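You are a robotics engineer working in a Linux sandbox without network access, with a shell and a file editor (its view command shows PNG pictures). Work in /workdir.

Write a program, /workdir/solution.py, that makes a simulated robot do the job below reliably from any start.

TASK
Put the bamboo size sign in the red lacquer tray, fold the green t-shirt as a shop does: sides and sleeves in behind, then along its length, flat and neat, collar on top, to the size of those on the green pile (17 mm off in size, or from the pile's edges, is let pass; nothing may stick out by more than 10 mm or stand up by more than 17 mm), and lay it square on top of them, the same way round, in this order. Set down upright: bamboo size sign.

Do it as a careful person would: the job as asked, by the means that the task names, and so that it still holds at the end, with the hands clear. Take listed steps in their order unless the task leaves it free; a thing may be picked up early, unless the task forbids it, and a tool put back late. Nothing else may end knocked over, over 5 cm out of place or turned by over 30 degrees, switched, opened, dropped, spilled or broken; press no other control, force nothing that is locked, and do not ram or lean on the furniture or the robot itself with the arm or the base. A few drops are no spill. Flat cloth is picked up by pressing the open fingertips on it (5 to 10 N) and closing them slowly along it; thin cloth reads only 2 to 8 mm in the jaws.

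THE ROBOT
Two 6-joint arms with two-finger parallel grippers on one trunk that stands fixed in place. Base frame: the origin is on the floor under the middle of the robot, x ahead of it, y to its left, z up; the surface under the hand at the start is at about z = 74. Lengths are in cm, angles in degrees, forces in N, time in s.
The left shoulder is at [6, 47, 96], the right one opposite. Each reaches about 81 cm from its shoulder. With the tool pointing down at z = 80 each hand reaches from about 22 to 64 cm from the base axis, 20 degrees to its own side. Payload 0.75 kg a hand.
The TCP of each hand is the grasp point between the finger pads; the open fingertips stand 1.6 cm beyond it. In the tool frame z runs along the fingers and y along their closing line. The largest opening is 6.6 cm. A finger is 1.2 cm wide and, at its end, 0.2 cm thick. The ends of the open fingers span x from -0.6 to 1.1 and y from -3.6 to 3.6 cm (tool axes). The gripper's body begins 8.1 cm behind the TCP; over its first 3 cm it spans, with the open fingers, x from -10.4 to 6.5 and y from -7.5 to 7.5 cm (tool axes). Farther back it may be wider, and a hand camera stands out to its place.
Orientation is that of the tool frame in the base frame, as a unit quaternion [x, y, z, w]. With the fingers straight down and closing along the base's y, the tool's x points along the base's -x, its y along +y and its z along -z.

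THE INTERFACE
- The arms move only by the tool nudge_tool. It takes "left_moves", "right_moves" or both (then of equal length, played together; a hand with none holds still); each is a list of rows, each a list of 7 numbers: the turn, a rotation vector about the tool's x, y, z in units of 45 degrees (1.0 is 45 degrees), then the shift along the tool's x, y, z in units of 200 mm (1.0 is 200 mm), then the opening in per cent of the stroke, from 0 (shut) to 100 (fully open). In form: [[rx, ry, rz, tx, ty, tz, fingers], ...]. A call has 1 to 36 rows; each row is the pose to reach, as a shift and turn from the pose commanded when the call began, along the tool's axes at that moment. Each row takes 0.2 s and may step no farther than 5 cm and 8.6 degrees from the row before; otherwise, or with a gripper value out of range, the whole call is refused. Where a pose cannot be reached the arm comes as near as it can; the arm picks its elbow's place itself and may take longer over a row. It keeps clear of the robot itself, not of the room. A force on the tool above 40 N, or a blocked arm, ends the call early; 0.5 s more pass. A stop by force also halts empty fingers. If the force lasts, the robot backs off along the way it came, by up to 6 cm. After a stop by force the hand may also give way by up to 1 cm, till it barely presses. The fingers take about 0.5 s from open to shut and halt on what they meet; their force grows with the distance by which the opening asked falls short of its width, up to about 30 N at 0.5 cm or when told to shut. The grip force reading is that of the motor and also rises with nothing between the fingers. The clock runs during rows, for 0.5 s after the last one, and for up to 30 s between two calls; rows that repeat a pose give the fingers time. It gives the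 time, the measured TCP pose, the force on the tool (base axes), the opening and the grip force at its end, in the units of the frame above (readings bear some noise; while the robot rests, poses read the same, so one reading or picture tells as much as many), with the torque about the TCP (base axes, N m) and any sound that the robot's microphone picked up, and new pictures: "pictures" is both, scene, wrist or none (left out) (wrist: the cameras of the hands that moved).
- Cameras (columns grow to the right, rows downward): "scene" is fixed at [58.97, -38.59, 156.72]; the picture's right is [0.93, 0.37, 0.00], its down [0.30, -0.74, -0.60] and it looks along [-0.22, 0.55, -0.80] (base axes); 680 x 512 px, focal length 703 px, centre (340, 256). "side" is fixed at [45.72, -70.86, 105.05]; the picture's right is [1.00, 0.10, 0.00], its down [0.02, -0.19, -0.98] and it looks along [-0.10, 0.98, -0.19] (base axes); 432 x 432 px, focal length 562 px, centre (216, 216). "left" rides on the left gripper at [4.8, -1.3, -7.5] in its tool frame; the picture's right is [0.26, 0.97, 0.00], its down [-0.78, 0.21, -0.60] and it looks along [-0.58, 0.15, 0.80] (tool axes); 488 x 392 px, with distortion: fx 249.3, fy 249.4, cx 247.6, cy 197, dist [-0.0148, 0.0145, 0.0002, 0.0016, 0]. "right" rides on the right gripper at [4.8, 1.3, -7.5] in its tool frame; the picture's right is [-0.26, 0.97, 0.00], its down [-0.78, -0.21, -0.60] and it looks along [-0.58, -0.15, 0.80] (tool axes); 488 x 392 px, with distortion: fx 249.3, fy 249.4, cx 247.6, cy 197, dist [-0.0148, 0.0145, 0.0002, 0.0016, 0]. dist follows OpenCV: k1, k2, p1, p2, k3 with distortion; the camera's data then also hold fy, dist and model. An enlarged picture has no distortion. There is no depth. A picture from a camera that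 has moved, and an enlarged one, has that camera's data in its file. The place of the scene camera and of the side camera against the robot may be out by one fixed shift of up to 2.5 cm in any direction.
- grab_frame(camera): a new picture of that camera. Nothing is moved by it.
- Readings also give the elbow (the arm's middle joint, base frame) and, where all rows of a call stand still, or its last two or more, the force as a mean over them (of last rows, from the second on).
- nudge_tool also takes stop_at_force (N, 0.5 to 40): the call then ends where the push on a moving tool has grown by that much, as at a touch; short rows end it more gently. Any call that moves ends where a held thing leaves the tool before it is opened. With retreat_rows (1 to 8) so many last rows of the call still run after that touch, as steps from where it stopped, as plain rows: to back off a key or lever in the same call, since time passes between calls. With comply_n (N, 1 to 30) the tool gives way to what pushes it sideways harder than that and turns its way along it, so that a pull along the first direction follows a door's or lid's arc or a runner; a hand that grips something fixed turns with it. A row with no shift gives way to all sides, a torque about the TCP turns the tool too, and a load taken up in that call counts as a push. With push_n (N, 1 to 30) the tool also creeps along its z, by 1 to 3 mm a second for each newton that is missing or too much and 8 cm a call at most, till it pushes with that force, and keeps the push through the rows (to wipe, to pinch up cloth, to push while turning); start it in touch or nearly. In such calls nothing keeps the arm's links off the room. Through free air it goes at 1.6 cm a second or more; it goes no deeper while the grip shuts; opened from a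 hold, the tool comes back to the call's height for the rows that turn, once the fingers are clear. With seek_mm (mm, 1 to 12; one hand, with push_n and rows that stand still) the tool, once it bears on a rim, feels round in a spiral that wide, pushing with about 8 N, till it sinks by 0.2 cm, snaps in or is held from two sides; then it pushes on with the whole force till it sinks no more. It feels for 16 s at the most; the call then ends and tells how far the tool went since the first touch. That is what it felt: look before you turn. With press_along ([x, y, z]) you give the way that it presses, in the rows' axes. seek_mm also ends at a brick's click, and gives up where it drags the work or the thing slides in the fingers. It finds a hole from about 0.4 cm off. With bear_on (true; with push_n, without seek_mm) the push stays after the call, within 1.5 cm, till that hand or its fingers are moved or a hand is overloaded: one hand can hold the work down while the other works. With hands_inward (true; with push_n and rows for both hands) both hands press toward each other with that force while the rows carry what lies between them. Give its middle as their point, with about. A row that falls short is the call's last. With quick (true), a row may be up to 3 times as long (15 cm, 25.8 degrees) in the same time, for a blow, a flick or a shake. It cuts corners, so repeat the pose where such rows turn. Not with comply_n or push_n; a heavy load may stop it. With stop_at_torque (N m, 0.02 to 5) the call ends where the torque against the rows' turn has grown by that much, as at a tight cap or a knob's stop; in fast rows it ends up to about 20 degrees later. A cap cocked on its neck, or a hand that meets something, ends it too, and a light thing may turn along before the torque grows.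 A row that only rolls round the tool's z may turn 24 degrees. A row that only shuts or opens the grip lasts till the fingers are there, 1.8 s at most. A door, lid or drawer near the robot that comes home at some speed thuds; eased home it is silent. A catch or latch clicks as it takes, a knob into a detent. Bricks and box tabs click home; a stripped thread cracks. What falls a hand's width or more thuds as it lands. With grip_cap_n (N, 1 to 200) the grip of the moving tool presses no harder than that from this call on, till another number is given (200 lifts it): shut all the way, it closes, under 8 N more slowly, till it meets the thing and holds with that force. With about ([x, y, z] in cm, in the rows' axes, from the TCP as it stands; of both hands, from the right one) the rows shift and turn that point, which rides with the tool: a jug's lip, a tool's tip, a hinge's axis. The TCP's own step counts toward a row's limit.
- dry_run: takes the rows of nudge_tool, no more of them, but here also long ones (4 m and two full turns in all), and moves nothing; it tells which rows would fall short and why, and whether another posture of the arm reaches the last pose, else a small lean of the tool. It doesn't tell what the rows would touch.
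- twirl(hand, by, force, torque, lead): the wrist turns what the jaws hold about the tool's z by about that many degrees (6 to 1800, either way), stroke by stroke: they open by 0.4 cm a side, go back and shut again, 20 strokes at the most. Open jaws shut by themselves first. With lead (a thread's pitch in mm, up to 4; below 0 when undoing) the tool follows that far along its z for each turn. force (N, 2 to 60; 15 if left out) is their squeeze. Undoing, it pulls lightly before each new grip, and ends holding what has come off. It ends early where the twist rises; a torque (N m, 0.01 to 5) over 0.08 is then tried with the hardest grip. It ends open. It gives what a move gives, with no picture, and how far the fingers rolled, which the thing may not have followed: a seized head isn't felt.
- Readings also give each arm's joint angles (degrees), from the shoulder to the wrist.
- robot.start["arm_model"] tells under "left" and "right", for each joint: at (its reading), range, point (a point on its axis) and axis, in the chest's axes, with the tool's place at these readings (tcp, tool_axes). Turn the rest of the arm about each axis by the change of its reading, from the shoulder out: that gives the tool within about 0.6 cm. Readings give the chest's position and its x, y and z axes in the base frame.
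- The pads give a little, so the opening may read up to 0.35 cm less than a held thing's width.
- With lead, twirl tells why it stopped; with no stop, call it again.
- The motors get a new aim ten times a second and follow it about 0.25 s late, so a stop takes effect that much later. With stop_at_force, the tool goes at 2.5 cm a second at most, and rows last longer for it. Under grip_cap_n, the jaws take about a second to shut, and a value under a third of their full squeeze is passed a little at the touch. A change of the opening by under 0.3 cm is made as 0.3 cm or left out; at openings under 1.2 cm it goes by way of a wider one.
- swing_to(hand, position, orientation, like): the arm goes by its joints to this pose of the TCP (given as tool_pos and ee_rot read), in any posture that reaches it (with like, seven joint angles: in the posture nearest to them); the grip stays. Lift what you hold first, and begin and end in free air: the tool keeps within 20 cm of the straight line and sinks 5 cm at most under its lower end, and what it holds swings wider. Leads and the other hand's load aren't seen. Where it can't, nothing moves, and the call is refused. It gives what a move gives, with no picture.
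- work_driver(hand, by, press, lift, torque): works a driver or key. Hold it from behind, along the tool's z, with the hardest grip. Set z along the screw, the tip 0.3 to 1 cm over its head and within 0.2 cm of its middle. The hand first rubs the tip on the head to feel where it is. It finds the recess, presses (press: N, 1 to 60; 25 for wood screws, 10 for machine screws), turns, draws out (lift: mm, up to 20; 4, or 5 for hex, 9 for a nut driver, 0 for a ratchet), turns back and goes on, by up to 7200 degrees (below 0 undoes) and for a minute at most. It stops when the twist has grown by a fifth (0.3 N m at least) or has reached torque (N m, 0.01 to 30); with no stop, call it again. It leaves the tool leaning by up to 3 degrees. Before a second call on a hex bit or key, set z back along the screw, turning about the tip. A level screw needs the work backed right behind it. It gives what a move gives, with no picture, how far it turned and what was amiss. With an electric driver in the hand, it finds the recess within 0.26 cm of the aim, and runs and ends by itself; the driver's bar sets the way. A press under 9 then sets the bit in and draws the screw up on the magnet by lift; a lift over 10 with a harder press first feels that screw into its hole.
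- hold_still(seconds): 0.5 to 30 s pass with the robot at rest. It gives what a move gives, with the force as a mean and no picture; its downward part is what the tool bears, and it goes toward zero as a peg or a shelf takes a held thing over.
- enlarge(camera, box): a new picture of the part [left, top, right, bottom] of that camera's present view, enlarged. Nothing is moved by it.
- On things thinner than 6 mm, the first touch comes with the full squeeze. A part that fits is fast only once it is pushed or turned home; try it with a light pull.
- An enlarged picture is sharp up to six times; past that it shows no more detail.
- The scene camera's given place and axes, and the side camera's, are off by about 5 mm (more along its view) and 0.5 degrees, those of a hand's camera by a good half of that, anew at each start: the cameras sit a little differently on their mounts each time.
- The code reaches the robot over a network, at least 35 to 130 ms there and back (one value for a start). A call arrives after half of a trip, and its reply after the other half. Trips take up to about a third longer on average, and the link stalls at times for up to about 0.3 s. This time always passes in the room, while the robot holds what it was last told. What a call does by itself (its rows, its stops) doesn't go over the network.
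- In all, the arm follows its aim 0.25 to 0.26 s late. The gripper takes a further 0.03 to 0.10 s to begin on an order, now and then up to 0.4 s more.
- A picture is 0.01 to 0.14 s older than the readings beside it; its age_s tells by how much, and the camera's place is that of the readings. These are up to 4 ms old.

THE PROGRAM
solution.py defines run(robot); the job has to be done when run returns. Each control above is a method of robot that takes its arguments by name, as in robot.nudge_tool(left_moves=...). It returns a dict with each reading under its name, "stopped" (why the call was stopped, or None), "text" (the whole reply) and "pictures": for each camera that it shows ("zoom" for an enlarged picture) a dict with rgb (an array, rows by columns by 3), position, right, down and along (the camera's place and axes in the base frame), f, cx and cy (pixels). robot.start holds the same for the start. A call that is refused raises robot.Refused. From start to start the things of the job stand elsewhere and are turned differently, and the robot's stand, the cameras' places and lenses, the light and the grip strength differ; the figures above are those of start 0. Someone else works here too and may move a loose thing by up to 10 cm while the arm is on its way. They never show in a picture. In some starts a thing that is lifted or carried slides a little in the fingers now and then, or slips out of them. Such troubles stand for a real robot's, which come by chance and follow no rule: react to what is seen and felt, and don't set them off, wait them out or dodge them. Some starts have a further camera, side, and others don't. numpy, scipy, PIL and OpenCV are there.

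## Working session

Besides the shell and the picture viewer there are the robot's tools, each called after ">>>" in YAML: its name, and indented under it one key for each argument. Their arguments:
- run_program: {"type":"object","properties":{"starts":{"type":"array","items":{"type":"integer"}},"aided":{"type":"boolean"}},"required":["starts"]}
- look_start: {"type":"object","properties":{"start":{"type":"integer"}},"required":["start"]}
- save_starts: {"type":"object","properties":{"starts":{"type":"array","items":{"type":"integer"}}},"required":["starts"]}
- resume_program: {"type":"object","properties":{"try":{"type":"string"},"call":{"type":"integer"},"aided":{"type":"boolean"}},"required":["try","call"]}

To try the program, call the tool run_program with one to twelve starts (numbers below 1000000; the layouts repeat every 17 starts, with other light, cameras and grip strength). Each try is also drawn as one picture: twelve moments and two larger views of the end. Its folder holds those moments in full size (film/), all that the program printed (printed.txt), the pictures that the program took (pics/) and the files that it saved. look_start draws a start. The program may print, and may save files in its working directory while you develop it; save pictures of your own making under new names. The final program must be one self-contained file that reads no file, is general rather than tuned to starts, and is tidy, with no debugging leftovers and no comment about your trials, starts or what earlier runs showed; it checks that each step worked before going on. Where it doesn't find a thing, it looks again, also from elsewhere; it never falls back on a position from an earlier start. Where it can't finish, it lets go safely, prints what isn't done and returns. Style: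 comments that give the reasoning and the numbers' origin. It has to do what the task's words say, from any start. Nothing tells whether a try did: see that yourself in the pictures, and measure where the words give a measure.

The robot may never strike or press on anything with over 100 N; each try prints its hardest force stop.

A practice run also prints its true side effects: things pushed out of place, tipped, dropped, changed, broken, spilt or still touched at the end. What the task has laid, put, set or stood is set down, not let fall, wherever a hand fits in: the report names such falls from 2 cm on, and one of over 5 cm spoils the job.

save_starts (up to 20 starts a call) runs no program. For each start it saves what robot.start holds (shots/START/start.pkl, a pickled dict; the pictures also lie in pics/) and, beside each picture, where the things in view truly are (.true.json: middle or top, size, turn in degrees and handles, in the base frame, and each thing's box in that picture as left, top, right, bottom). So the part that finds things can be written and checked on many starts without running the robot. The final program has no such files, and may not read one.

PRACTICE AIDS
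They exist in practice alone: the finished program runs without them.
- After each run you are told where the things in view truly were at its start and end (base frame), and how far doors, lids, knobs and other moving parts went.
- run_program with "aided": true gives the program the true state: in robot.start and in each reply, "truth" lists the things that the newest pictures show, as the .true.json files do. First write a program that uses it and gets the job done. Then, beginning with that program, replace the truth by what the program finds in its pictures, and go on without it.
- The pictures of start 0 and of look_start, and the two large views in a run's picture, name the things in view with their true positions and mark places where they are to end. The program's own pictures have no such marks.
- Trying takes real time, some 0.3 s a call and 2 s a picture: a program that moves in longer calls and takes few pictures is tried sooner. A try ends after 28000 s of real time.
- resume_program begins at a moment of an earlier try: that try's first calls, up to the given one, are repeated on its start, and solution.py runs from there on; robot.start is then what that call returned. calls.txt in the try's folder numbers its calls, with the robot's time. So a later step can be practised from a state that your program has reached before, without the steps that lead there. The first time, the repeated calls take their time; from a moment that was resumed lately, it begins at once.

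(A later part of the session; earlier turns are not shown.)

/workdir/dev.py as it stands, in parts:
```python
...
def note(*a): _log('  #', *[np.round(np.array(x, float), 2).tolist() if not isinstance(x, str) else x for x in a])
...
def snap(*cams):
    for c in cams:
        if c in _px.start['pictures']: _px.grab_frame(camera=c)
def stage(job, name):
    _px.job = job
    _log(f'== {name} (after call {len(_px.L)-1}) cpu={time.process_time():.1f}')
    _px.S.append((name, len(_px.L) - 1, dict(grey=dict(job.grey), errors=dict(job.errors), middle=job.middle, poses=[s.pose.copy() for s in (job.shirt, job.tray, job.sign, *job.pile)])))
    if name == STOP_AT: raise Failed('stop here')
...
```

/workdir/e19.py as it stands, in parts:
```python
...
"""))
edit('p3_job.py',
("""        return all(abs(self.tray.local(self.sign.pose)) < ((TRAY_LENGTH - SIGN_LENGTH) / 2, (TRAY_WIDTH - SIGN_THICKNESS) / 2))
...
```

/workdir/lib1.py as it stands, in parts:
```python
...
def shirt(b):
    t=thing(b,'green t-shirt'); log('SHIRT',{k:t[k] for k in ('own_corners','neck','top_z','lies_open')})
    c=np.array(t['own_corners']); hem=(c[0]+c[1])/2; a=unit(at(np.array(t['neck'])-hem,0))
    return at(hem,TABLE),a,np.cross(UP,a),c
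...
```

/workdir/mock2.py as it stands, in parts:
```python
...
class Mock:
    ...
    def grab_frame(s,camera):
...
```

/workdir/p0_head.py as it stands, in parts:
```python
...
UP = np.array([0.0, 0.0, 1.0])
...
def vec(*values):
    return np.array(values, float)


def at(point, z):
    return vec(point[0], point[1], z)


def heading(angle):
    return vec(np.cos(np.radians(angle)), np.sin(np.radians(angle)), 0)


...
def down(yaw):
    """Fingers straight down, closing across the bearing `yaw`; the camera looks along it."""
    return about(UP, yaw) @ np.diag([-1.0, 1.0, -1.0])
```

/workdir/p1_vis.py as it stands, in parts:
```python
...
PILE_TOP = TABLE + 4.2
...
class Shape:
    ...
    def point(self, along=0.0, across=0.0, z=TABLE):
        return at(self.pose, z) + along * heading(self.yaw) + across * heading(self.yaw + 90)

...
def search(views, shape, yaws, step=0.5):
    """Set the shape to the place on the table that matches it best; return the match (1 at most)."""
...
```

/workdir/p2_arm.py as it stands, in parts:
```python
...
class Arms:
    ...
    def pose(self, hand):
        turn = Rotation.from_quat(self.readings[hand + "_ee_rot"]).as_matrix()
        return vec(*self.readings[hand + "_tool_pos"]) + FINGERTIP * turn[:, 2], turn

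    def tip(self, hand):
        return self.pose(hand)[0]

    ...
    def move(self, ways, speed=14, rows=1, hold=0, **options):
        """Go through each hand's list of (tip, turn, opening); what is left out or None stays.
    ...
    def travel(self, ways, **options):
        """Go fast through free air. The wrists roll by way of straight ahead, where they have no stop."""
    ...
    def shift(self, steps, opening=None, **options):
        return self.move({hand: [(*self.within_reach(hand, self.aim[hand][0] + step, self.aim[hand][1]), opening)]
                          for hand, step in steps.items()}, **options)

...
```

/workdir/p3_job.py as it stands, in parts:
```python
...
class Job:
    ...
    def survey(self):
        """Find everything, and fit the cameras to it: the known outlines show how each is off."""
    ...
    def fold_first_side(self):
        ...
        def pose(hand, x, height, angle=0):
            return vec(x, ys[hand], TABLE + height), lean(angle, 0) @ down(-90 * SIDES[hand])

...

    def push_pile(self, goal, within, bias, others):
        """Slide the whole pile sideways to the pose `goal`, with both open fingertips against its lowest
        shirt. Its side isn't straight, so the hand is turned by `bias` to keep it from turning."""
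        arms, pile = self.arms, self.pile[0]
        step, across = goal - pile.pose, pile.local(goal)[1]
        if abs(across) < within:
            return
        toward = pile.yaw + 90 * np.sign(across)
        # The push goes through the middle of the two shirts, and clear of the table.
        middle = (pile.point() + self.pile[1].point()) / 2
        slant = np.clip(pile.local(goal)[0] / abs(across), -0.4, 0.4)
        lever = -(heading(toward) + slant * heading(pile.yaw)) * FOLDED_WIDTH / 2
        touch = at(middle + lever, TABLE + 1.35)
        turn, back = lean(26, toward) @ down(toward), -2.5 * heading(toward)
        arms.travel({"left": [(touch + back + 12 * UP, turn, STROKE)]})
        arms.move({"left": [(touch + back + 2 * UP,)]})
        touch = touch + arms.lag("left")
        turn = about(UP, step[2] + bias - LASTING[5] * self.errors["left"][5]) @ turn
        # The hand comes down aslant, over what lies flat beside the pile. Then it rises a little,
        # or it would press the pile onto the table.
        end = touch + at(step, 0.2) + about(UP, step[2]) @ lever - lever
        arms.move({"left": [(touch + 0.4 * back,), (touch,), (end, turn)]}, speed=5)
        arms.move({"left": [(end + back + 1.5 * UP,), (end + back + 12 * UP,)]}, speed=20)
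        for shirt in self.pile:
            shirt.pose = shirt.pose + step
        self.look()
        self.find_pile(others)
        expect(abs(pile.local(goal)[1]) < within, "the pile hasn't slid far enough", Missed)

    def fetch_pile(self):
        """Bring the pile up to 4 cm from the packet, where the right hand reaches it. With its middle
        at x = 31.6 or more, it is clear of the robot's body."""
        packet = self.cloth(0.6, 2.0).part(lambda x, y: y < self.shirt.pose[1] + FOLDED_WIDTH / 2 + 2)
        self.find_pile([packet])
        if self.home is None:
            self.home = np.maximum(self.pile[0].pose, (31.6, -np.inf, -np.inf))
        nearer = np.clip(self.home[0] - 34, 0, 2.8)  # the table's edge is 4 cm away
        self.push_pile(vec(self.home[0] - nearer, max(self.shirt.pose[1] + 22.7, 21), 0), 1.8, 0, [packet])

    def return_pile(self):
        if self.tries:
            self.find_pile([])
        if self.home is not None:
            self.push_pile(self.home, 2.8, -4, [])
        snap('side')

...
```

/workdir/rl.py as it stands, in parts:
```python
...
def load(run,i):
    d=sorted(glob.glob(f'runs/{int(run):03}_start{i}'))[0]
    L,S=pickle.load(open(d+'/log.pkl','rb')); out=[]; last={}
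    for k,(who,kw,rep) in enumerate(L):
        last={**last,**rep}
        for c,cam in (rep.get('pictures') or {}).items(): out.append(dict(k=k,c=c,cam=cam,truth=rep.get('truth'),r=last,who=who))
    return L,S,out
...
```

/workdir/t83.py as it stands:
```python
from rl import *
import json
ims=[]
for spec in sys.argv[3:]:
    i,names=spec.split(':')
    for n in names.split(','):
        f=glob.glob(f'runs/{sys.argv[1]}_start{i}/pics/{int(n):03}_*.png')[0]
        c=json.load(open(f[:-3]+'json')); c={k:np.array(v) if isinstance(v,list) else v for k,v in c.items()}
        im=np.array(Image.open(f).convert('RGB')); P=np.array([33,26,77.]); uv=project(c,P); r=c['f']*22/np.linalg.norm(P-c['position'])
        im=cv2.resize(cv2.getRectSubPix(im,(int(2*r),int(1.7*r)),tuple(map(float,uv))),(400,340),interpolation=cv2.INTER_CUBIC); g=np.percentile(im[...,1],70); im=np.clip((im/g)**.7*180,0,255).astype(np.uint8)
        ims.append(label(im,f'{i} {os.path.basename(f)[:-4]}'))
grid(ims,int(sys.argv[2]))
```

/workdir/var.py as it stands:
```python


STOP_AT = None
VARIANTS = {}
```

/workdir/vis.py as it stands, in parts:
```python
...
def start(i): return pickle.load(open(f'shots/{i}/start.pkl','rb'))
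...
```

View /workdir/v/p1328.jpg

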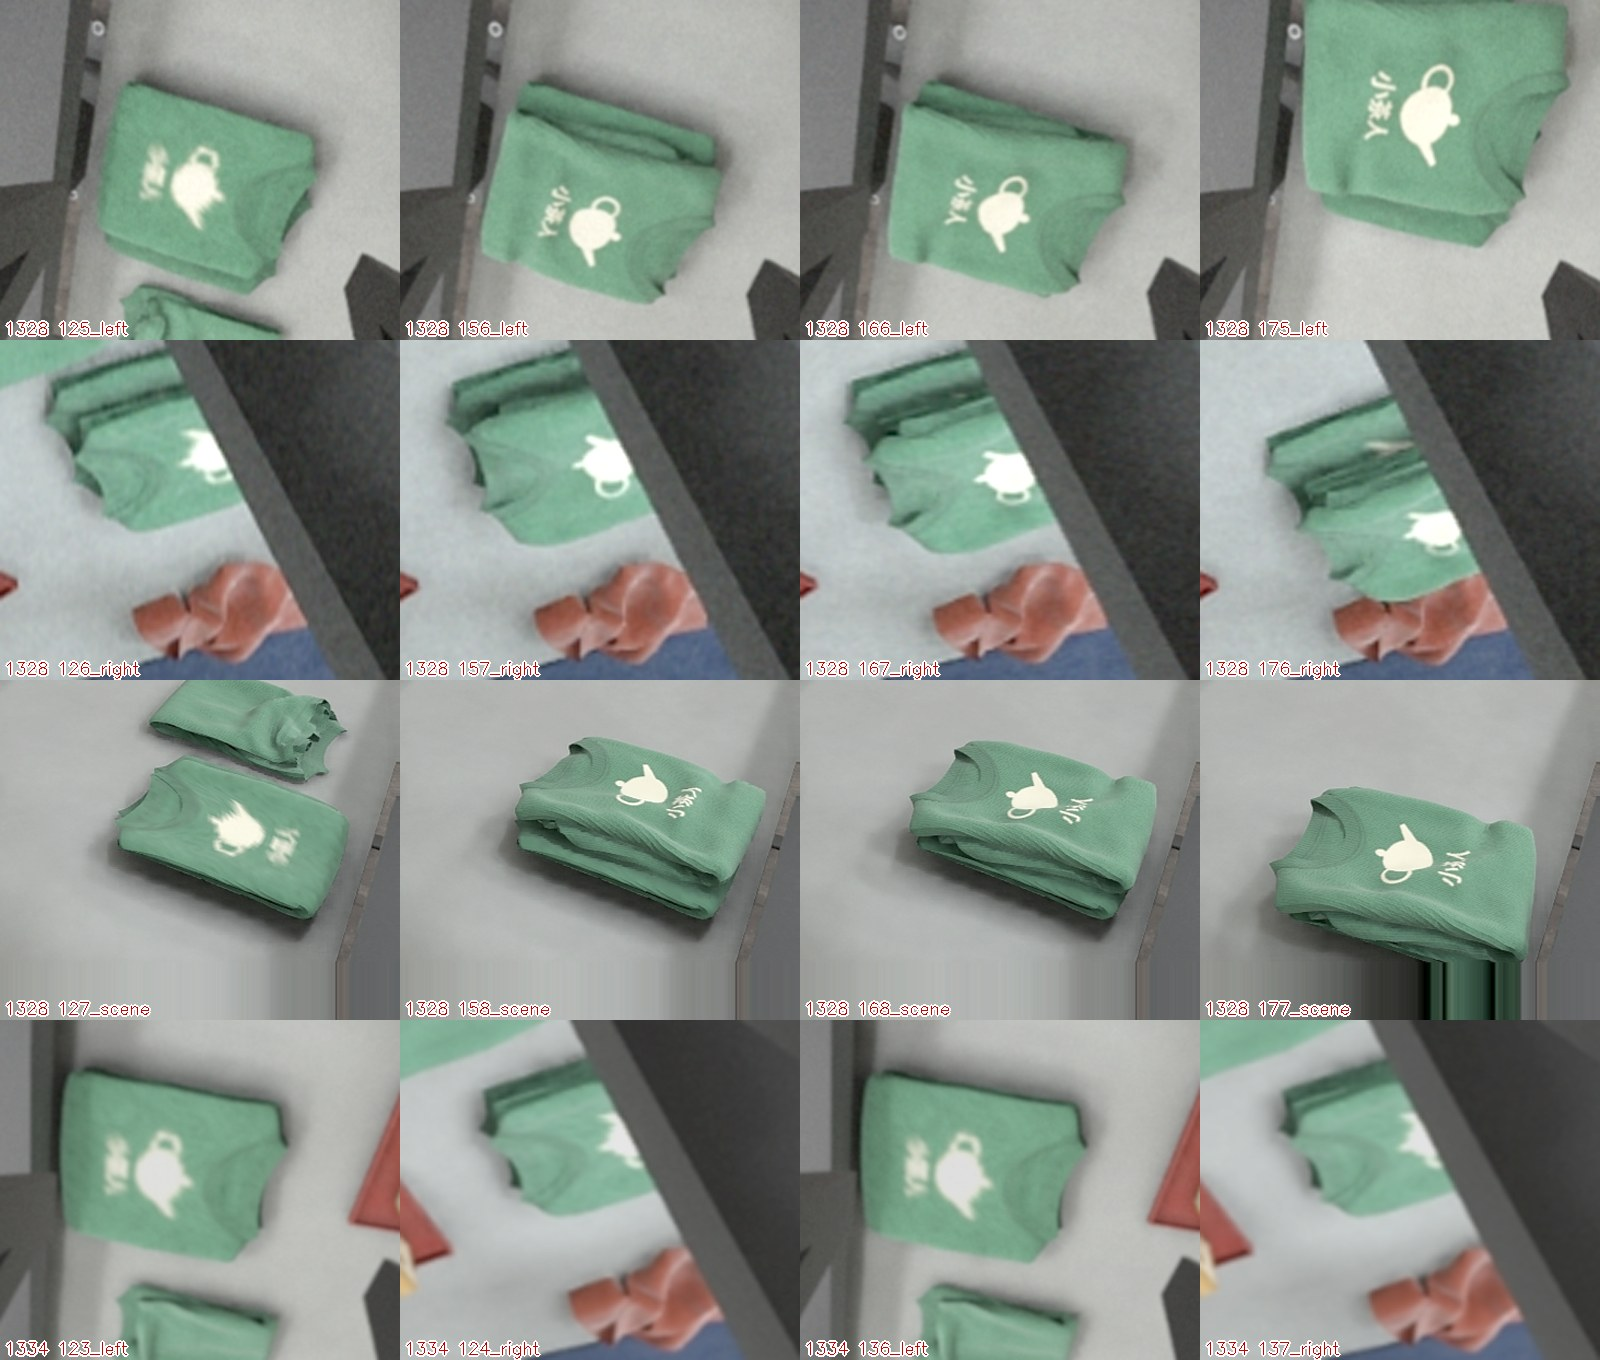

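```bash
cd /workdir; ls runs/032_start1328/pics | grep png | tr '\n' ' '; echo; sed -n 80,113p runs/032_start1328/calls.txt | awk '{printf "%s:%s:%s  ", $1,$2,substr($4,1,1)}'; echo; sed -n 80,113p runs/032_start1329/calls.txt | awk '{printf "%s:%s:%s  ", $1,$2,substr($4,1,1)}'; echo;  python3 t83.py 032 3 1328:2,116,125,3,117,126,4,118,127; cp v/a.jpg v/p1328.jpg; sed -n '/== fetch_pile/,/== lay_on_pile/p' runs/024_start920/log.txt runs/023_start818/log.txt | cut -c1-200; sed -n '/^def adjust/,/^def cloth_outline/p' p1_vis.py; sed -n 1,25p p1_vis.py; cat > t85.py <<'EOF'
import glob,re
for f in sorted(glob.glob('runs/02[4-6]_start*/log.txt')):
    t=open(f).read()
    m=re.search(r'== fetch_pile.*== lay_on',t,re.S)
    if not m: continue
    L=[re.sub(r' w=.*','',l.split('| l ')[1]) for l in m.group(0).split('\n') if 'push_pile t=' in l]
    i=int(f.split('start')[1].split('/')[0])
    if L: print(f[5:8],i%17,i,L[:3])
EOF
python3 t85.py | sort -k2n
```

```text
000_left.png 000_right.png 000_scene.png 000_side.png 002_left.png 003_right.png 004_scene.png 006_left.png 013_left.png 014_right.png 015_scene.png 022_left.png 023_right.png 024_scene.png 027_left.png 028_right.png 035_left.png 036_right.png 037_scene.png 040_left.png 041_right.png 057_left.png 058_right.png 059_scene.png 062_left.png 063_right.png 076_left.png 077_right.png 078_scene.png 081_left.png 082_right.png 090_left.png 091_right.png 092_scene.png 095_left.png 096_right.png 105_left.png 106_right.png 107_scene.png 116_left.png 117_right.png 118_scene.png 125_left.png 126_right.png 127_scene.png 130_left.png 131_right.png 134_left.png 135_right.png 156_left.png 157_right.png 158_scene.png 166_left.png 167_right.png 168_scene.png 175_left.png 176_right.png 177_scene.png 
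80:108.4:n  81:108.4:g  82:108.5:g  83:110.9:n  84:112.6:n  85:113.4:n  86:115.4:n  87:116.9:n  88:119.9:n  89:119.9:g  90:120.0:g  91:120.1:g  92:122.3:n  93:123.8:n  94:129.4:n  95:130.4:n  96:131.5:n  97:132.7:n  98:135.6:n  99:135.7:g  100:135.7:g  101:135.8:g  102:137.5:n  103:138.8:n  104:142.8:n  105:144.1:n  106:145.9:n  107:146.0:g  108:146.1:g  109:146.1:g  110:148.5:n  111:149.8:n  112:149.9:g  113:150.0:g  
80:99.2:g  81:99.3:g  82:101.7:n  83:103.5:n  84:104.3:n  85:106.3:n  86:107.7:n  87:110.7:n  88:110.7:g  89:110.8:g  90:110.9:g  91:113.2:n  92:114.9:n  93:115.9:n  94:116.9:n  95:118.0:n  96:119.2:n  97:122.2:n  98:122.3:g  99:122.3:g  100:122.4:g  101:123.9:n  102:125.3:n  103:129.1:n  104:130.4:n  105:132.2:n  106:132.3:g  107:132.3:g  108:132.4:g  109:134.8:n  110:136.2:n  111:136.2:g  112:136.3:g  113:138.2:n  
== fetch_pile (after call 112) cpu=3.6
  # pile [1.0, 0.4, 0.96] [33.71, 33.12, 5.8] [35.03, 32.82, 4.39]
[113] fetch_pile.push_pile.travel t=128.9 | l [33.8, 44.9, 87.4] F=[1, 1, 2] w=6.6 g=0
[114] attempt.fetch_pile.push_pile t=130.3 | l [34.0, 44.8, 77.3] F=[1, 0, 2] w=6.6 g=0
[115] attempt.fetch_pile.push_pile t=134.3 | l [36.0, 31.7, 75.8] F=[-4, 10, 15] w=6.6 g=0
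[116] attempt.fetch_pile.push_pile t=135.6 | l [34.3, 32.9, 86.6] F=[-1, -1, -4] w=6.6 g=0
[117] push_pile.look.travel t=137.4 | l [30.6, 39.2, 115.5] F=[-4, 3, -5] w=6.6 g=0 | r [40.1, -36.7, 112.4] F=[2, 1, -1] w=6.54 g=0
  # pile [0.82, 0.6, 0.96] [33.62, 21.92, -3.26] [34.9, 23.17, -5.74]
== lay_on_pile (after call 120) cpu=3.9
== fetch_pile (after call 111) cpu=3.3
  # pile [0.86, 0.42, 0.77] [33.42, 33.01, 5.86] [34.66, 32.81, 4.24]
[112] fetch_pile.push_pile.travel t=130.8 | l [34.3, 43.9, 87.6] F=[1, -1, 3] w=6.6 g=0
[113] attempt.fetch_pile.push_pile t=132.3 | l [34.5, 43.9, 77.5] F=[1, 0, 3] w=6.6 g=0
[114] attempt.fetch_pile.push_pile t=136.5 | l [35.8, 31.4, 75.8] F=[-2, 10, 14] w=6.6 g=0
[115] attempt.fetch_pile.push_pile t=137.9 | l [33.9, 32.9, 86.6] F=[-1, -1, -3] w=6.6 g=0
[116] push_pile.look.travel t=139.8 | l [31.0, 38.3, 115.6] F=[-3, 2, -5] w=6.6 g=0 | r [40.2, -37.0, 112.8] F=[3, 0, 0] w=6.58 g=0
  # pile [0.86, 0.63, 0.83] [33.57, 21.51, -0.53] [34.71, 22.79, -3.26]
== lay_on_pile (after call 119) cpu=3.6
def adjust(views, free, fixed=(), scales=(3, 1.5, 0.8, 0.4, 0.2, 0.15), drift=(10, 10, 30)):
    """Move the free shapes and the cameras till the silhouettes meet the edges in the pictures.

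    Gauss-Newton steps with Cauchy weights of a shrinking scale (cm); `drift` is how far the
    shapes are expected to move. Returns the share of each shape's outline that edges confirm.
    """
    shapes = [*free, *fixed]
    first = [s.pose.copy() for s in free]
    spread = np.concatenate([v.spread for v in views] + [drift] * len(free))
    confirmed = {}
    for scale in np.repeat(scales, 3):
        offset = np.concatenate([v.error - v.expected for v in views] + [s.pose - p for s, p in zip(free, first)])
        matrix, slope = np.diag(spread ** -2.0), offset / spread ** 2
        confirmed = {s: [np.full((1, 2), 1e3)] for s in shapes}
        for i, view in enumerate(views):
            origin, axes = view.camera()
            for colour in {s.colour for s in shapes}:
                rays = view.trace(colour)[0] @ axes.T
                if not len(rays):
                    continue
                alike = [s for s in shapes if s.colour == colour]
                grazes = [s.graze(origin, rays) for s in alike]
                owner = np.argmin([np.copysign(np.hypot(g[0], g[3]), g[0]) for g in grazes], 0)
                for k, (shape, (miss, hit, normal, beside)) in enumerate(zip(alike, grazes)):
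                    use = (owner == k) & (beside < 0.4) & (np.abs(miss) < 3 * scale)
                    miss, hit, normal, ray = miss[use], hit[use], normal[use], rays[use]
                    push = np.column_stack([normal, -(normal * ray[:, :2]).sum(1) / ray[:, 2]])
                    jacobian = np.zeros((len(miss), len(spread)))
                    jacobian[:, 6 * i:6 * i + 3] = push
                    jacobian[:, 6 * i + 3:6 * i + 6] = np.radians(np.cross(hit - view.pivot, push))
                    if shape in free:
                        j = 6 * len(views) + 3 * free.index(shape)
                        arm = hit[:, :2] - shape.pose[:2]
                        jacobian[:, j:j + 2] = -normal
                        jacobian[:, j + 2] = np.radians(arm[:, 1] * normal[:, 0] - arm[:, 0] * normal[:, 1])
                    # Neighbouring edge points err together, so each counts as if 0.4 cm uncertain.
                    weight = 1 / (1 + (miss / scale) ** 2) / (0.4 ** 2 + (3 * scale) ** 2) / (push ** 2).sum(1)
                    matrix += jacobian.T @ (jacobian * weight[:, None])
                    slope += jacobian.T @ (weight * miss)
                    confirmed[shape].append(shape.local(hit))
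        step = -np.linalg.solve(matrix, slope)
        for i, view in enumerate(views):
            view.error += step[6 * i:6 * i + 6]
        for shape, change in zip(free, step[6 * len(views):].reshape(-1, 3)):
            shape.pose += change
    return [np.mean(cKDTree(np.vstack(confirmed[s])).query(s.points)[0] < 0.7) for s in shapes]


def flat_shirt():
    return Shape.polygon("green", SHIRT, [TABLE + 0.25])


def folded_shirt(top):
    return Shape.polygon("green", FOLDED, [top - 1.6, top - 0.6])


def tray_shape():
    return Shape.polygon("red", rectangle(TRAY_LENGTH, TRAY_WIDTH), [TABLE, TABLE + TRAY_RIM])


def sign_shape(foot, thickness=SIGN_THICKNESS, height=SIGN_HEIGHT):
    return Shape.polygon("wood", rectangle(SIGN_LENGTH, thickness), foot + np.linspace(0, height, 12))


def cloth_outline(views, pile, low, high):
# ---------------------------------------------------------------- seeing

def mirrored(half):
    """A closed anticlockwise outline from its left half, listed from the hem to the neck."""
    return [(a, -b) for a, b in half] + half[-2::-1]


def rectangle(length, width):
    return mirrored([(-length / 2, 0), (-length / 2, width / 2), (length / 2, width / 2), (length / 2, 0)])


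# Measured outlines. The shirt's is (along, across) from the middle of its hem: hem
# corner, armpit, both ends of the cuff, shoulder seam, collar.
SHIRT = mirrored([(0, 0), (0, 16.55), (26.4, 16.55), (24.8, 20.7), (33.7, 26.0), (34.85, 25.1),
                  (40.4, 15.6), (44.25, 6.5), (45.3, 5.35), (44.35, 3.2), (43.8, 0)])
# A shirt of the pile, from its middle, with its collar ahead; it is 22.9 x 18.9 x 2.1 overall.
FOLDED = [(-11.05, 0), (-10.6, -8.2), (-7.7, -9.0), (-1.4, -9.2), (8.6, -8.9), (9.6, -5.7), (10.8, -5.0),
          (9.7, -2.7), (9.3, 0), (9.7, 2.7), (10.9, 5.1), (9.9, 5.9), (8.6, 8.8), (5.5, 9.3), (-1.4, 9.25),
          (-5.9, 8.7), (-8.9, 8.55), (-10.5, 7.7), (-11.05, 0)]
FOLDED_LENGTH, FOLDED_WIDTH = 22.9, 18.9
PILE_TOP = TABLE + 4.2
SIGN_LENGTH, SIGN_THICKNESS, SIGN_HEIGHT = 9.0, 3.0, 5.5
TRAY_LENGTH, TRAY_WIDTH, TRAY_RIM, TRAY_FLOOR = 15.6, 10.0, 1.3, 0.5


024 0 918 ['[34.8, 41.8, 76.9] F=[1, 0, 2]', '[34.6, 31.3, 75.6] F=[-4, 6, 8]', '[33.6, 33.2, 86.8] F=[0, -1, -4]']
024 2 920 ['[34.0, 44.8, 77.3] F=[1, 0, 2]', '[36.0, 31.7, 75.8] F=[-4, 10, 15]', '[34.3, 32.9, 86.6] F=[-1, -1, -4]']
025 3 411 ['[34.5, 44.2, 76.9] F=[2, 1, 2]', '[34.2, 30.7, 75.2] F=[-5, 3, 3]', '[33.6, 32.8, 86.6] F=[-1, 0, -4]']
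025 3 717 ['[34.8, 44.8, 77.1] F=[1, 1, 2]', '[34.0, 30.5, 75.2] F=[-4, 3, 2]', '[33.7, 32.8, 86.6] F=[-2, 2, -4]']
025 3 819 ['[33.5, 43.6, 76.8] F=[2, 1, 2]', '[33.5, 30.6, 75.2] F=[-5, 2, 4]', '[32.7, 32.8, 86.9] F=[-1, -1, -5]']
024 4 922 ['[33.5, 41.8, 77.4] F=[1, -1, 3]', '[34.8, 31.6, 75.8] F=[-4, 9, 15]', '[33.9, 33.1, 86.8] F=[0, 0, -4]']
025 4 922 ['[34.1, 42.1, 77.4] F=[1, -1, 2]', '[34.8, 31.6, 75.5] F=[-2, 9, 11]', '[33.5, 33.3, 86.5] F=[0, -1, -4]']
024 6 720 ['[35.3, 43.7, 77.4] F=[0, 0, 3]', '[35.8, 31.0, 75.5] F=[-2, 4, 6]', '[34.6, 33.1, 86.2] F=[-1, -1, -3]']
024 7 925 ['[34.8, 41.9, 76.9] F=[1, 0, 3]', '[32.5, 30.5, 75.1] F=[-2, 2, -1]', '[32.5, 32.9, 86.7] F=[0, 0, -3]']
025 7 211 ['[33.2, 43.4, 77.2] F=[1, 0, 2]', '[32.0, 30.5, 75.3] F=[-2, 2, 2]', '[31.9, 32.9, 86.8] F=[-1, -1, -3]']
025 7 517 ['[33.8, 43.4, 77.4] F=[1, 0, 3]', '[32.8, 31.1, 75.0] F=[2, 1, -1]', '[32.8, 33.2, 86.5] F=[1, 0, -4]']
025 7 619 ['[33.7, 42.8, 77.4] F=[1, 0, 2]', '[32.9, 30.9, 75.0] F=[2, 1, -1]', '[32.8, 33.2, 86.7] F=[0, 1, -3]']
025 7 823 ['[33.7, 43.5, 77.2] F=[1, 0, 2]', '[32.4, 32.6, 75.2] F=[3, 0, -4]', '[32.0, 34.8, 86.6] F=[0, 0, -4]']
025 7 925 ['[34.6, 41.8, 77.0] F=[0, 0, 2]', '[32.7, 30.4, 75.1] F=[-2, 2, 1]', '[32.6, 32.5, 86.7] F=[0, 0, -4]']
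024 8 722 ['[29.1, 44.0, 76.7] F=[0, 1, 2]', '[30.2, 30.8, 75.6] F=[-4, 3, 2]', '[29.8, 32.8, 87.0] F=[-2, -1, -4]']
024 8 926 ['[29.4, 43.9, 77.2] F=[1, 1, 2]', '[29.9, 30.4, 75.5] F=[-4, 4, 4]', '[29.1, 32.5, 87.0] F=[-1, -1, -4]']
025 8 722 ['[29.3, 44.3, 77.0] F=[1, 1, 3]', '[29.9, 31.8, 75.3] F=[-4, 3, 2]', '[29.5, 34.0, 86.9] F=[-1, 1, -4]']
025 8 926 ['[28.8, 43.4, 77.3] F=[2, 0, 2]', '[30.1, 30.6, 75.3] F=[-4, 4, 4]', '[29.5, 32.8, 86.3] F=[0, 0, -4]']
024 10 928 ['[41.6, 40.9, 77.2] F=[0, 1, 3]', '[40.1, 31.3, 75.5] F=[0, 3, 1]', '[38.8, 32.8, 86.5] F=[0, 0, -3]']
025 10 724 ['[41.7, 41.2, 76.9] F=[1, 0, 2]', '[39.9, 31.8, 75.5] F=[-2, 6, 7]', '[38.8, 33.5, 86.6] F=[0, 0, -3]']
024 12 930 ['[43.1, 41.7, 77.0] F=[1, 0, 3]', '[39.3, 31.2, 74.9] F=[4, 0, -4]', '[38.5, 33.5, 86.4] F=[0, -1, -2]']
024 14 932 ['[33.8, 41.3, 77.2] F=[1, 1, 3]', '[33.8, 32.9, 75.5] F=[-3, 7, 9]', '[32.9, 34.7, 86.5] F=[-1, -1, -4]']
024 16 934 ['[41.6, 42.7, 77.2] F=[1, 0, 2]', '[39.0, 31.1, 75.7] F=[3, 5, 7]', '[38.1, 32.9, 86.5] F=[-1, 1, -5]']
```

View /workdir/v/p1328.jpg

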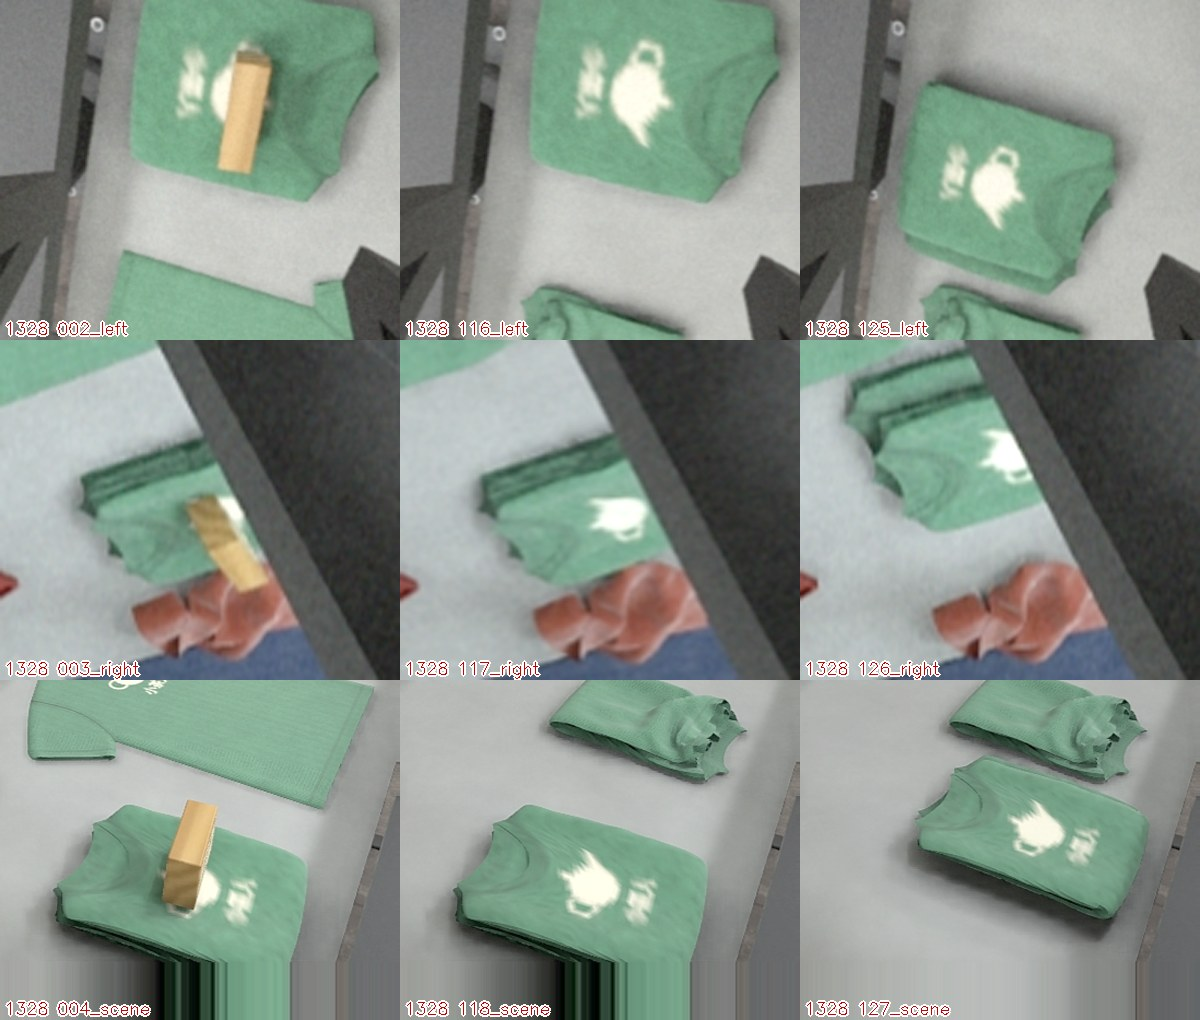

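View /workdir/runs/032_start1328/film/08_146s.png

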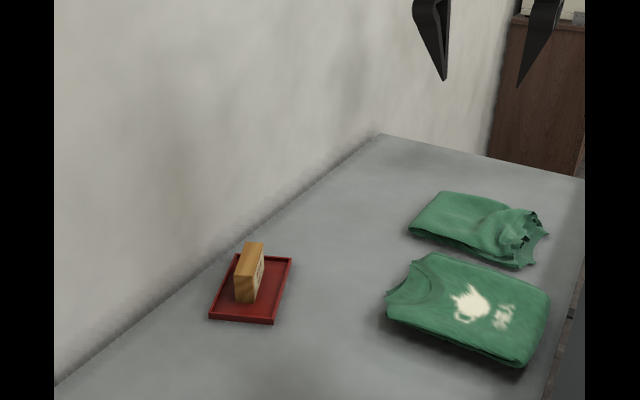

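```bash
cd /workdir; python3 - <<'EOF'
from rl import *
L,S,P=load(24,920)
print([t for t in P[-3]['truth'] if t['name']=='green t-shirt'])
EOF
cp p3_job.py old/p3_032.py; python3 - <<'EOF'
s=open('p3_job.py').read()
def rep(a,b):
    global s
    assert s.count(a)==1,a
    s=s.replace(a,b)
rep('''    def push_pile(self, goal, within, bias, others):
        """Slide the whole pile sideways to the pose `goal`, with both open fingertips against its lowest
        shirt. Its side isn't straight, so the hand is turned by `bias` to keep it from turning."""
''','''    def push_pile(self, goal, others, within, bias, height, rise):
        """Slide the whole pile sideways to the pose `goal`, with both open fingertips against its lowest
        shirt at `height`. Its side isn't straight, so the hand is turned by `bias` to keep it from turning."""
''')
rep('''        # The push goes through the middle of the two shirts, and clear of the table.
        middle = (pile.point() + self.pile[1].point()) / 2
''','''        # The push goes through the middle of the two shirts, and begins farther out if the lower one juts.
        middle = (pile.point() + self.pile[1].point()) / 2
        middle -= max((middle - self.pile[1].point()) @ heading(toward), 0) * heading(toward)
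''')
rep('TABLE + 1.35)','TABLE + height)')
rep('at(step, 0.2)','at(step, rise)')
rep('''        self.push_pile(vec(self.home[0] - nearer, max(self.shirt.pose[1] + 22.7, 21), 0), 1.8, 0, [packet])
''','''        goal = vec(self.home[0] - nearer, max(self.shirt.pose[1] + 22.7, 21), 0)
        # Going this way the hand stays higher, and it mustn't get in between the two shirts.
        self.push_pile(goal, [packet], within=1.8, bias=0, height=1.1, rise=0.7)
''')
rep('self.push_pile(self.home, 2.8, -4, [])','self.push_pile(self.home, [], within=2.8, bias=-4, height=1.35, rise=0.2)')
open('p3_job.py','w').write(s)
EOF
cat > probe32.py <<'EOF'


def shirt_truth(robot, what):
    T = robot.grab_frame(camera='left')['truth']
    for t in T:
        if t['name'] == 'green t-shirt': print(what, {k: v for k, v in t.items() if k not in ('box', 'name')})

def pile_truth(robot, what):
    T = robot.grab_frame(camera='left')['truth']
    note('TRUE', what, *[[*t['middle'], t.get('turn', 0)] for t in T if t['name'].startswith('folded')])

def run(robot):
    job = Job(robot); arms = job.arms
    if robot.start['time'] > 100:
        shirt_truth(robot, 'before'); snap('scene', 'side')
        pile = job.pile[0]; pile.pose = vec(33.6, 32.4, 2)
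        for place, force, slide in (((3.5, -6), 4, 0), ((3.5, -6), 8, 0), ((4, -4), 3, 2.5)):
            touch = pile.point(*place, PILE_TOP + 3)
            arms.travel({"left": [(touch + 9 * UP, down(pile.yaw - 90), 4)]})
            arms.move({"left": [(touch + 2.5 * UP,)]})
            arms.shift({"left": at(touch - arms.tip("left"), -3)}, rows=3, hold=6, push_n=force)
            if slide: arms.shift({"left": slide * heading(pile.yaw - 90)}, rows=6, hold=1, push_n=3)
            arms.shift({"left": vec(0.7, 0, 12)}, speed=8, hold=5)
            shirt_truth(robot, (place, force, slide)); snap('scene', 'side')
        return
    job.survey()
    job.home = np.maximum(job.pile[0].pose, (31.6, -np.inf, -np.inf))
    for height, rise in ((1.1, 0.7), (0.9, 1.1), (1.35, 0.2)):
        stage(job, f'fetch {height} {rise}')
        goal = vec(job.home[0] - np.clip(job.home[0] - 34, 0, 2.8), 23, 0)
        with contextlib.suppress(Missed):
            job.push_pile(goal, [job.shirt], 1.8, 0, height, rise)
        pile_truth(robot, 'fetched')
        if rise == 0.2: break
        stage(job, 'return')
        with contextlib.suppress(Missed):
            job.push_pile(job.home, [job.shirt], 2.8, -4, 1.35, 0.2)
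EOF
cat p0_head.py p1_vis.py p2_arm.py p3_job.py probe32.py dev.py var.py > solution.py; python3 -c "import solution"; python3 - <<'EOF'
from rl import *
L,S,P=load(24,920)
print([t for t in P[-3]['truth'] if t['name'].startswith('folded')])
EOF
tail -5 runs/032_start1331/calls.txt
```

```text
[{'name': 'green t-shirt', 'centre': [31.9, 34.6, 79.3], 'corners': [[41.1, 45.5, 78.6], [20.9, 40.3, 80.0], [23.7, 24.3, 79.7], [44.3, 28.2, 79.3]], 'top_z': 81.5, 'own_corners': [[40.9, 42.5, 78.4], [41.9, 32.7, 78.6], [33.2, 40.6, 79.1], [39.6, 30.4, 80.3]], 'lies_open': 0.29, 'neck': [43.5, 35.1, 78.3]}]
[{'name': 'folded green t-shirt', 'centre': [32.8, 34.3, 77.1], 'size': [18.9, 22.9, 2.1], 'yaw': -81.0, 'tilt': 0, 'foot_top_z': [76.1, 78.2]}, {'name': 'folded green t-shirt', 'centre': [34.2, 35.0, 75.0], 'size': [18.9, 22.9, 2.1], 'yaw': -83.0, 'tilt': 0, 'foot_top_z': [73.8, 76.2]}]
139 200.9 s nudge_tool
140 203.9 s nudge_tool
141 204.0 s grab_frame
142 204.3 s grab_frame
143 204.4 s grab_frame
```

```bash
cd /workdir; sed -i "s/t\['middle'\], t.get('turn', 0)/t['centre'], t['yaw']/" probe32.py; cat p0_head.py p1_vis.py p2_arm.py p3_job.py probe32.py dev.py var.py > solution.py; grep -n "centre'" solution.py; python3 -c "import solution"
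```

```text
1362:    note('TRUE', what, *[[*t['centre'], t['yaw']] for t in T if t['name'].startswith('folded')])
```

>>> run_program:
  starts: [1328,920,922,1229,932,926,930,934]
  aided: true

```text
start 1328: the program ran to its end; ended at 57 s after 47 calls; force stops 0; side effects: ts pile was pushed out of place; picture: runs/033_start1328/film.png
truly, at the start (base frame, cm): bamboo size sign middle [33.1, 32.9, 80.9], turned -81.0 degrees; red lacquer tray top [63.3, 33.7, 74.5], turned -67.0 degrees; green t-shirt middle [47.5, -6.2, 74.2], its own corners (two of the hem, then the upper outer ends) [[24.6, 10.7, 74.2], [24.2, -22.6, 74.2], [58.7, -31.6, 74.3], [59.2, 18.9, 74.2]], the middle of its top edge [67.8, -6.5, 74.2], 100% lying open; folded green t-shirt middle [33.4, 33.3, 77.1], turned -85.0 degrees; folded green t-shirt middle [34.8, 32.9, 75.0], turned -87.0 degrees; lacquer tray middle [63.3, 33.7, 74.6], turned -67.0 degrees; tea towel middle [37.4, 58.1, 75.4], its own corners [[40.0, 56.5, 74.1], [45.5, 52.7, 74.1], [32.6, 50.9, 74.1], [26.9, 67.8, 74.7]], 37% lying open
truly, at the end (base frame, cm): bamboo size sign middle [32.7, 22.9, 80.9], turned -89.0 degrees; red lacquer tray top [63.3, 33.7, 74.5], turned -67.0 degrees; green t-shirt middle [47.5, -6.2, 74.2], its own corners (two of the hem, then the upper outer ends) [[24.6, 10.7, 74.2], [24.2, -22.6, 74.2], [58.7, -31.6, 74.3], [59.2, 18.9, 74.2]], the middle of its top edge [67.8, -6.5, 74.2], 100% lying open; folded green t-shirt middle [33.0, 23.4, 77.1], turned -94.0 degrees; folded green t-shirt middle [34.7, 25.2, 75.0], turned -95.0 degrees

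start 920: the program ran to its end; ended at 57 s after 47 calls; force stops 0; side effects: ts pile was pushed out of place; picture: runs/033_start920/film.png
truly, at the start (base frame, cm): bamboo size sign middle [33.1, 32.9, 80.9], turned -81.0 degrees; red lacquer tray top [63.3, 33.7, 74.5], turned -67.0 degrees; green t-shirt middle [47.5, -6.2, 74.2], its own corners (two of the hem, then the upper outer ends) [[24.6, 10.7, 74.2], [24.2, -22.6, 74.2], [58.7, -31.6, 74.3], [59.2, 18.9, 74.2]], the middle of its top edge [67.8, -6.5, 74.2], 100% lying open; folded green t-shirt middle [33.4, 33.3, 77.1], turned -85.0 degrees; folded green t-shirt middle [34.8, 32.9, 75.0], turned -87.0 degrees; lacquer tray middle [63.3, 33.7, 74.6], turned -67.0 degrees; tea towel middle [37.4, 58.1, 75.4], its own corners [[40.0, 56.5, 74.1], [45.5, 52.7, 74.1], [32.6, 50.9, 74.1], [26.9, 67.8, 74.7]], 37% lying open
truly, at the end (base frame, cm): bamboo size sign middle [32.8, 23.1, 80.9], turned -88.0 degrees; red lacquer tray top [63.3, 33.7, 74.5], turned -67.0 degrees; green t-shirt middle [47.5, -6.2, 74.2], its own corners (two of the hem, then the upper outer ends) [[24.6, 10.7, 74.2], [24.2, -22.6, 74.2], [58.7, -31.6, 74.3], [59.2, 18.9, 74.2]], the middle of its top edge [67.8, -6.5, 74.2], 100% lying open; folded green t-shirt middle [33.1, 23.6, 77.1], turned -92.0 degrees; folded green t-shirt middle [34.8, 25.5, 75.0], turned -93.0 degrees

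start 922: the program ran to its end; ended at 56 s after 47 calls; force stops 0; side effects: ts pile was pushed out of place; picture: runs/033_start922/film.png
truly, at the start (base frame, cm): bamboo size sign middle [33.1, 30.3, 80.9], turned -85.0 degrees; red lacquer tray top [62.0, 31.5, 74.5], turned -59.0 degrees; green t-shirt middle [47.4, -6.9, 74.2], its own corners (two of the hem, then the upper outer ends) [[26.2, 12.2, 74.2], [22.6, -20.9, 74.2], [56.1, -33.2, 74.3], [61.3, 16.9, 74.2]], the middle of its top edge [67.6, -9.1, 74.2], 100% lying open; folded green t-shirt middle [33.4, 30.6, 77.1], turned -89.0 degrees; folded green t-shirt middle [34.5, 29.9, 75.0], turned -91.0 degrees; lacquer tray middle [62.0, 31.5, 74.6], turned -59.0 degrees; tea towel middle [37.4, 58.1, 75.4], its own corners [[40.0, 56.5, 74.1], [45.5, 52.7, 74.1], [32.6, 50.9, 74.1], [26.9, 67.8, 74.7]], 37% lying open
truly, at the end (base frame, cm): bamboo size sign middle [33.0, 23.1, 80.9], turned -89.0 degrees; red lacquer tray top [62.0, 31.5, 74.5], turned -59.0 degrees; green t-shirt middle [47.4, -6.9, 74.2], its own corners (two of the hem, then the upper outer ends) [[26.2, 12.2, 74.2], [22.6, -20.9, 74.2], [56.1, -33.2, 74.3], [61.3, 16.9, 74.2]], the middle of its top edge [67.6, -9.1, 74.2], 100% lying open; folded green t-shirt middle [33.4, 23.4, 77.1], turned -93.0 degrees

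start 1229: the program ran to its end; ended at 59 s after 47 calls; force stops 0; side effects: ts pile was pushed out of place; picture: runs/033_start1229/film.png
truly, at the start (base frame, cm): bamboo size sign middle [32.7, 32.5, 80.9], turned -82.0 degrees; red lacquer tray top [59.1, 37.2, 74.5], turned -91.0 degrees; green t-shirt middle [48.6, -7.7, 74.2], its own corners (two of the hem, then the upper outer ends) [[27.1, 11.1, 74.2], [24.0, -22.1, 74.2], [57.7, -33.8, 74.3], [62.4, 16.4, 74.3]], the middle of its top edge [68.8, -9.5, 74.2], 100% lying open; folded green t-shirt middle [33.0, 32.9, 77.1], turned -86.0 degrees; folded green t-shirt middle [34.4, 32.4, 75.0], turned -88.0 degrees; lacquer tray middle [59.1, 37.2, 74.6], turned -91.0 degrees; tea towel middle [37.4, 58.1, 75.4], its own corners [[40.0, 56.5, 74.1], [45.5, 52.7, 74.1], [32.6, 50.9, 74.1], [26.9, 67.8, 74.7]], 37% lying open
truly, at the end (base frame, cm): bamboo size sign middle [32.7, 23.6, 80.9], turned -88.0 degrees; red lacquer tray top [59.1, 37.2, 74.5], turned -91.0 degrees; green t-shirt middle [48.6, -7.7, 74.2], its own corners (two of the hem, then the upper outer ends) [[27.1, 11.1, 74.2], [24.0, -22.1, 74.2], [57.7, -33.8, 74.3], [62.4, 16.4, 74.3]], the middle of its top edge [68.8, -9.5, 74.2], 100% lying open; folded green t-shirt middle [33.0, 23.8, 77.1], turned -91.0 degrees

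start 932: the program ran to its end; ended at 57 s after 47 calls; force stops 0; side effects: ts pile was pushed out of place; picture: runs/033_start932/film.png
truly, at the start (base frame, cm): bamboo size sign middle [32.4, 29.8, 80.9], turned -86.0 degrees; red lacquer tray top [60.6, 32.0, 74.5], turned -56.0 degrees; green t-shirt middle [45.6, -6.8, 74.2], its own corners (two of the hem, then the upper outer ends) [[25.0, 12.9, 74.2], [20.4, -20.0, 74.2], [53.5, -33.4, 74.3], [60.5, 16.6, 74.3]], the middle of its top edge [65.7, -9.6, 74.2], 100% lying open; folded green t-shirt middle [32.7, 30.1, 77.1], turned -89.0 degrees; folded green t-shirt middle [33.8, 29.3, 75.0], turned -92.0 degrees; lacquer tray middle [60.6, 32.0, 74.6], turned -56.0 degrees; tea towel middle [37.4, 58.1, 75.4], its own corners [[40.0, 56.5, 74.1], [45.5, 52.7, 74.1], [32.6, 50.9, 74.1], [26.9, 67.8, 74.7]], 37% lying open
truly, at the end (base frame, cm): bamboo size sign middle [32.3, 22.8, 80.9], turned -88.0 degrees; red lacquer tray top [60.6, 32.0, 74.5], turned -56.0 degrees; green t-shirt middle [45.6, -6.8, 74.2], its own corners (two of the hem, then the upper outer ends) [[25.0, 12.9, 74.2], [20.4, -20.0, 74.2], [53.5, -33.4, 74.3], [60.5, 16.6, 74.3]], the middle of its top edge [65.7, -9.6, 74.2], 100% lying open; folded green t-shirt middle [32.6, 23.0, 77.1], turned -92.0 degrees

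start 926: the program ran to its end; ended at 55 s after 47 calls; force stops 0; side effects: ts pile was pushed out of place; picture: runs/033_start926/film.png
truly, at the start (base frame, cm): bamboo size sign middle [28.7, 32.2, 80.9], turned -86.0 degrees; red lacquer tray top [55.6, 29.4, 74.5], turned -85.0 degrees; green t-shirt middle [41.5, -6.7, 74.2], its own corners (two of the hem, then the upper outer ends) [[18.7, 10.4, 74.2], [18.0, -22.9, 74.2], [52.5, -32.2, 74.3], [53.5, 18.3, 74.3]], the middle of its top edge [61.8, -7.1, 74.2], 100% lying open; folded green t-shirt middle [29.1, 32.6, 77.1], turned -90.0 degrees; folded green t-shirt middle [30.1, 31.7, 75.0], turned -92.0 degrees; tea towel middle [32.4, 58.1, 75.4], its own corners [[35.0, 56.5, 74.1], [40.5, 52.7, 74.1], [27.6, 50.9, 74.1], [21.9, 67.8, 74.7]], 37% lying open; lacquer tray middle [55.6, 29.4, 74.6], turned -85.0 degrees
truly, at the end (base frame, cm): bamboo size sign middle [31.4, 23.7, 80.9], turned -84.0 degrees; red lacquer tray top [55.6, 29.4, 74.5], turned -85.0 degrees; green t-shirt middle [41.5, -6.7, 74.2], its own corners (two of the hem, then the upper outer ends) [[18.7, 10.4, 74.2], [18.0, -22.9, 74.2], [52.5, -32.2, 74.3], [53.5, 18.3, 74.3]], the middle of its top edge [61.8, -7.1, 74.2], 100% lying open; folded green t-shirt middle [31.6, 24.0, 77.1], turned -88.0 degrees; folded green t-shirt middle [32.7, 24.1, 75.0], turned -88.0 degrees

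start 930: the program ran to its end; ended at 55 s after 47 calls; force stops 0; side effects: ts pile was pushed out of place; picture: runs/033_start930/film.png
truly, at the start (base frame, cm): bamboo size sign middle [38.3, 30.3, 80.9], turned -87.0 degrees; red lacquer tray top [60.5, 34.6, 74.5], turned -98.0 degrees; green t-shirt middle [49.4, -10.7, 74.2], its own corners (two of the hem, then the upper outer ends) [[27.4, 7.4, 74.2], [25.2, -25.8, 74.2], [59.2, -36.7, 74.3], [62.5, 13.7, 74.3]], the middle of its top edge [69.7, -12.1, 74.2], 100% lying open; folded green t-shirt middle [38.7, 30.6, 77.1], turned -91.0 degrees; folded green t-shirt middle [39.7, 29.7, 75.0], turned -93.0 degrees; lacquer tray middle [60.5, 34.6, 74.6], turned -98.0 degrees; tea towel middle [42.4, 53.1, 75.4], its own corners [[45.0, 51.5, 74.1], [50.5, 47.7, 74.1], [37.6, 45.9, 74.1], [31.9, 62.8, 74.7]], 37% lying open
truly, at the end (base frame, cm): bamboo size sign middle [37.8, 23.0, 80.9], turned -85.0 degrees; red lacquer tray top [60.5, 34.6, 74.5], turned -98.0 degrees; green t-shirt middle [49.4, -10.7, 74.2], its own corners (two of the hem, then the upper outer ends) [[27.4, 7.4, 74.2], [25.2, -25.8, 74.2], [59.2, -36.7, 74.3], [62.5, 13.7, 74.3]], the middle of its top edge [69.7, -12.1, 74.2], 100% lying open; folded green t-shirt middle [38.1, 23.5, 77.1], turned -89.0 degrees

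start 934: the program ran to its end; ended at 54 s after 47 calls; force stops 0; side effects: ts pile was pushed out of place; picture: runs/033_start934/film.png
truly, at the start (base frame, cm): bamboo size sign middle [38.4, 31.2, 80.9], turned -90.0 degrees; red lacquer tray top [65.3, 29.7, 74.5], turned -93.0 degrees; green t-shirt middle [50.4, -12.1, 74.2], its own corners (two of the hem, then the upper outer ends) [[29.4, 7.2, 74.2], [25.5, -25.9, 74.2], [58.8, -38.5, 74.3], [64.7, 11.6, 74.3]], the middle of its top edge [70.6, -14.4, 74.2], 100% lying open; folded green t-shirt middle [38.7, 31.5, 77.1], turned -94.0 degrees; folded green t-shirt middle [39.7, 30.2, 75.0], turned -96.0 degrees
truly, at the end (base frame, cm): bamboo size sign middle [36.0, 22.9, 80.9], turned -88.0 degrees; red lacquer tray top [65.3, 29.7, 74.5], turned -93.0 degrees; green t-shirt middle [50.4, -12.1, 74.2], its own corners (two of the hem, then the upper outer ends) [[29.4, 7.2, 74.2], [25.5, -25.9, 74.2], [58.8, -38.5, 74.3], [64.7, 11.6, 74.3]], the middle of its top edge [70.6, -14.4, 74.2], 100% lying open; folded green t-shirt middle [36.2, 23.1, 77.1], turned -93.0 degrees
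```

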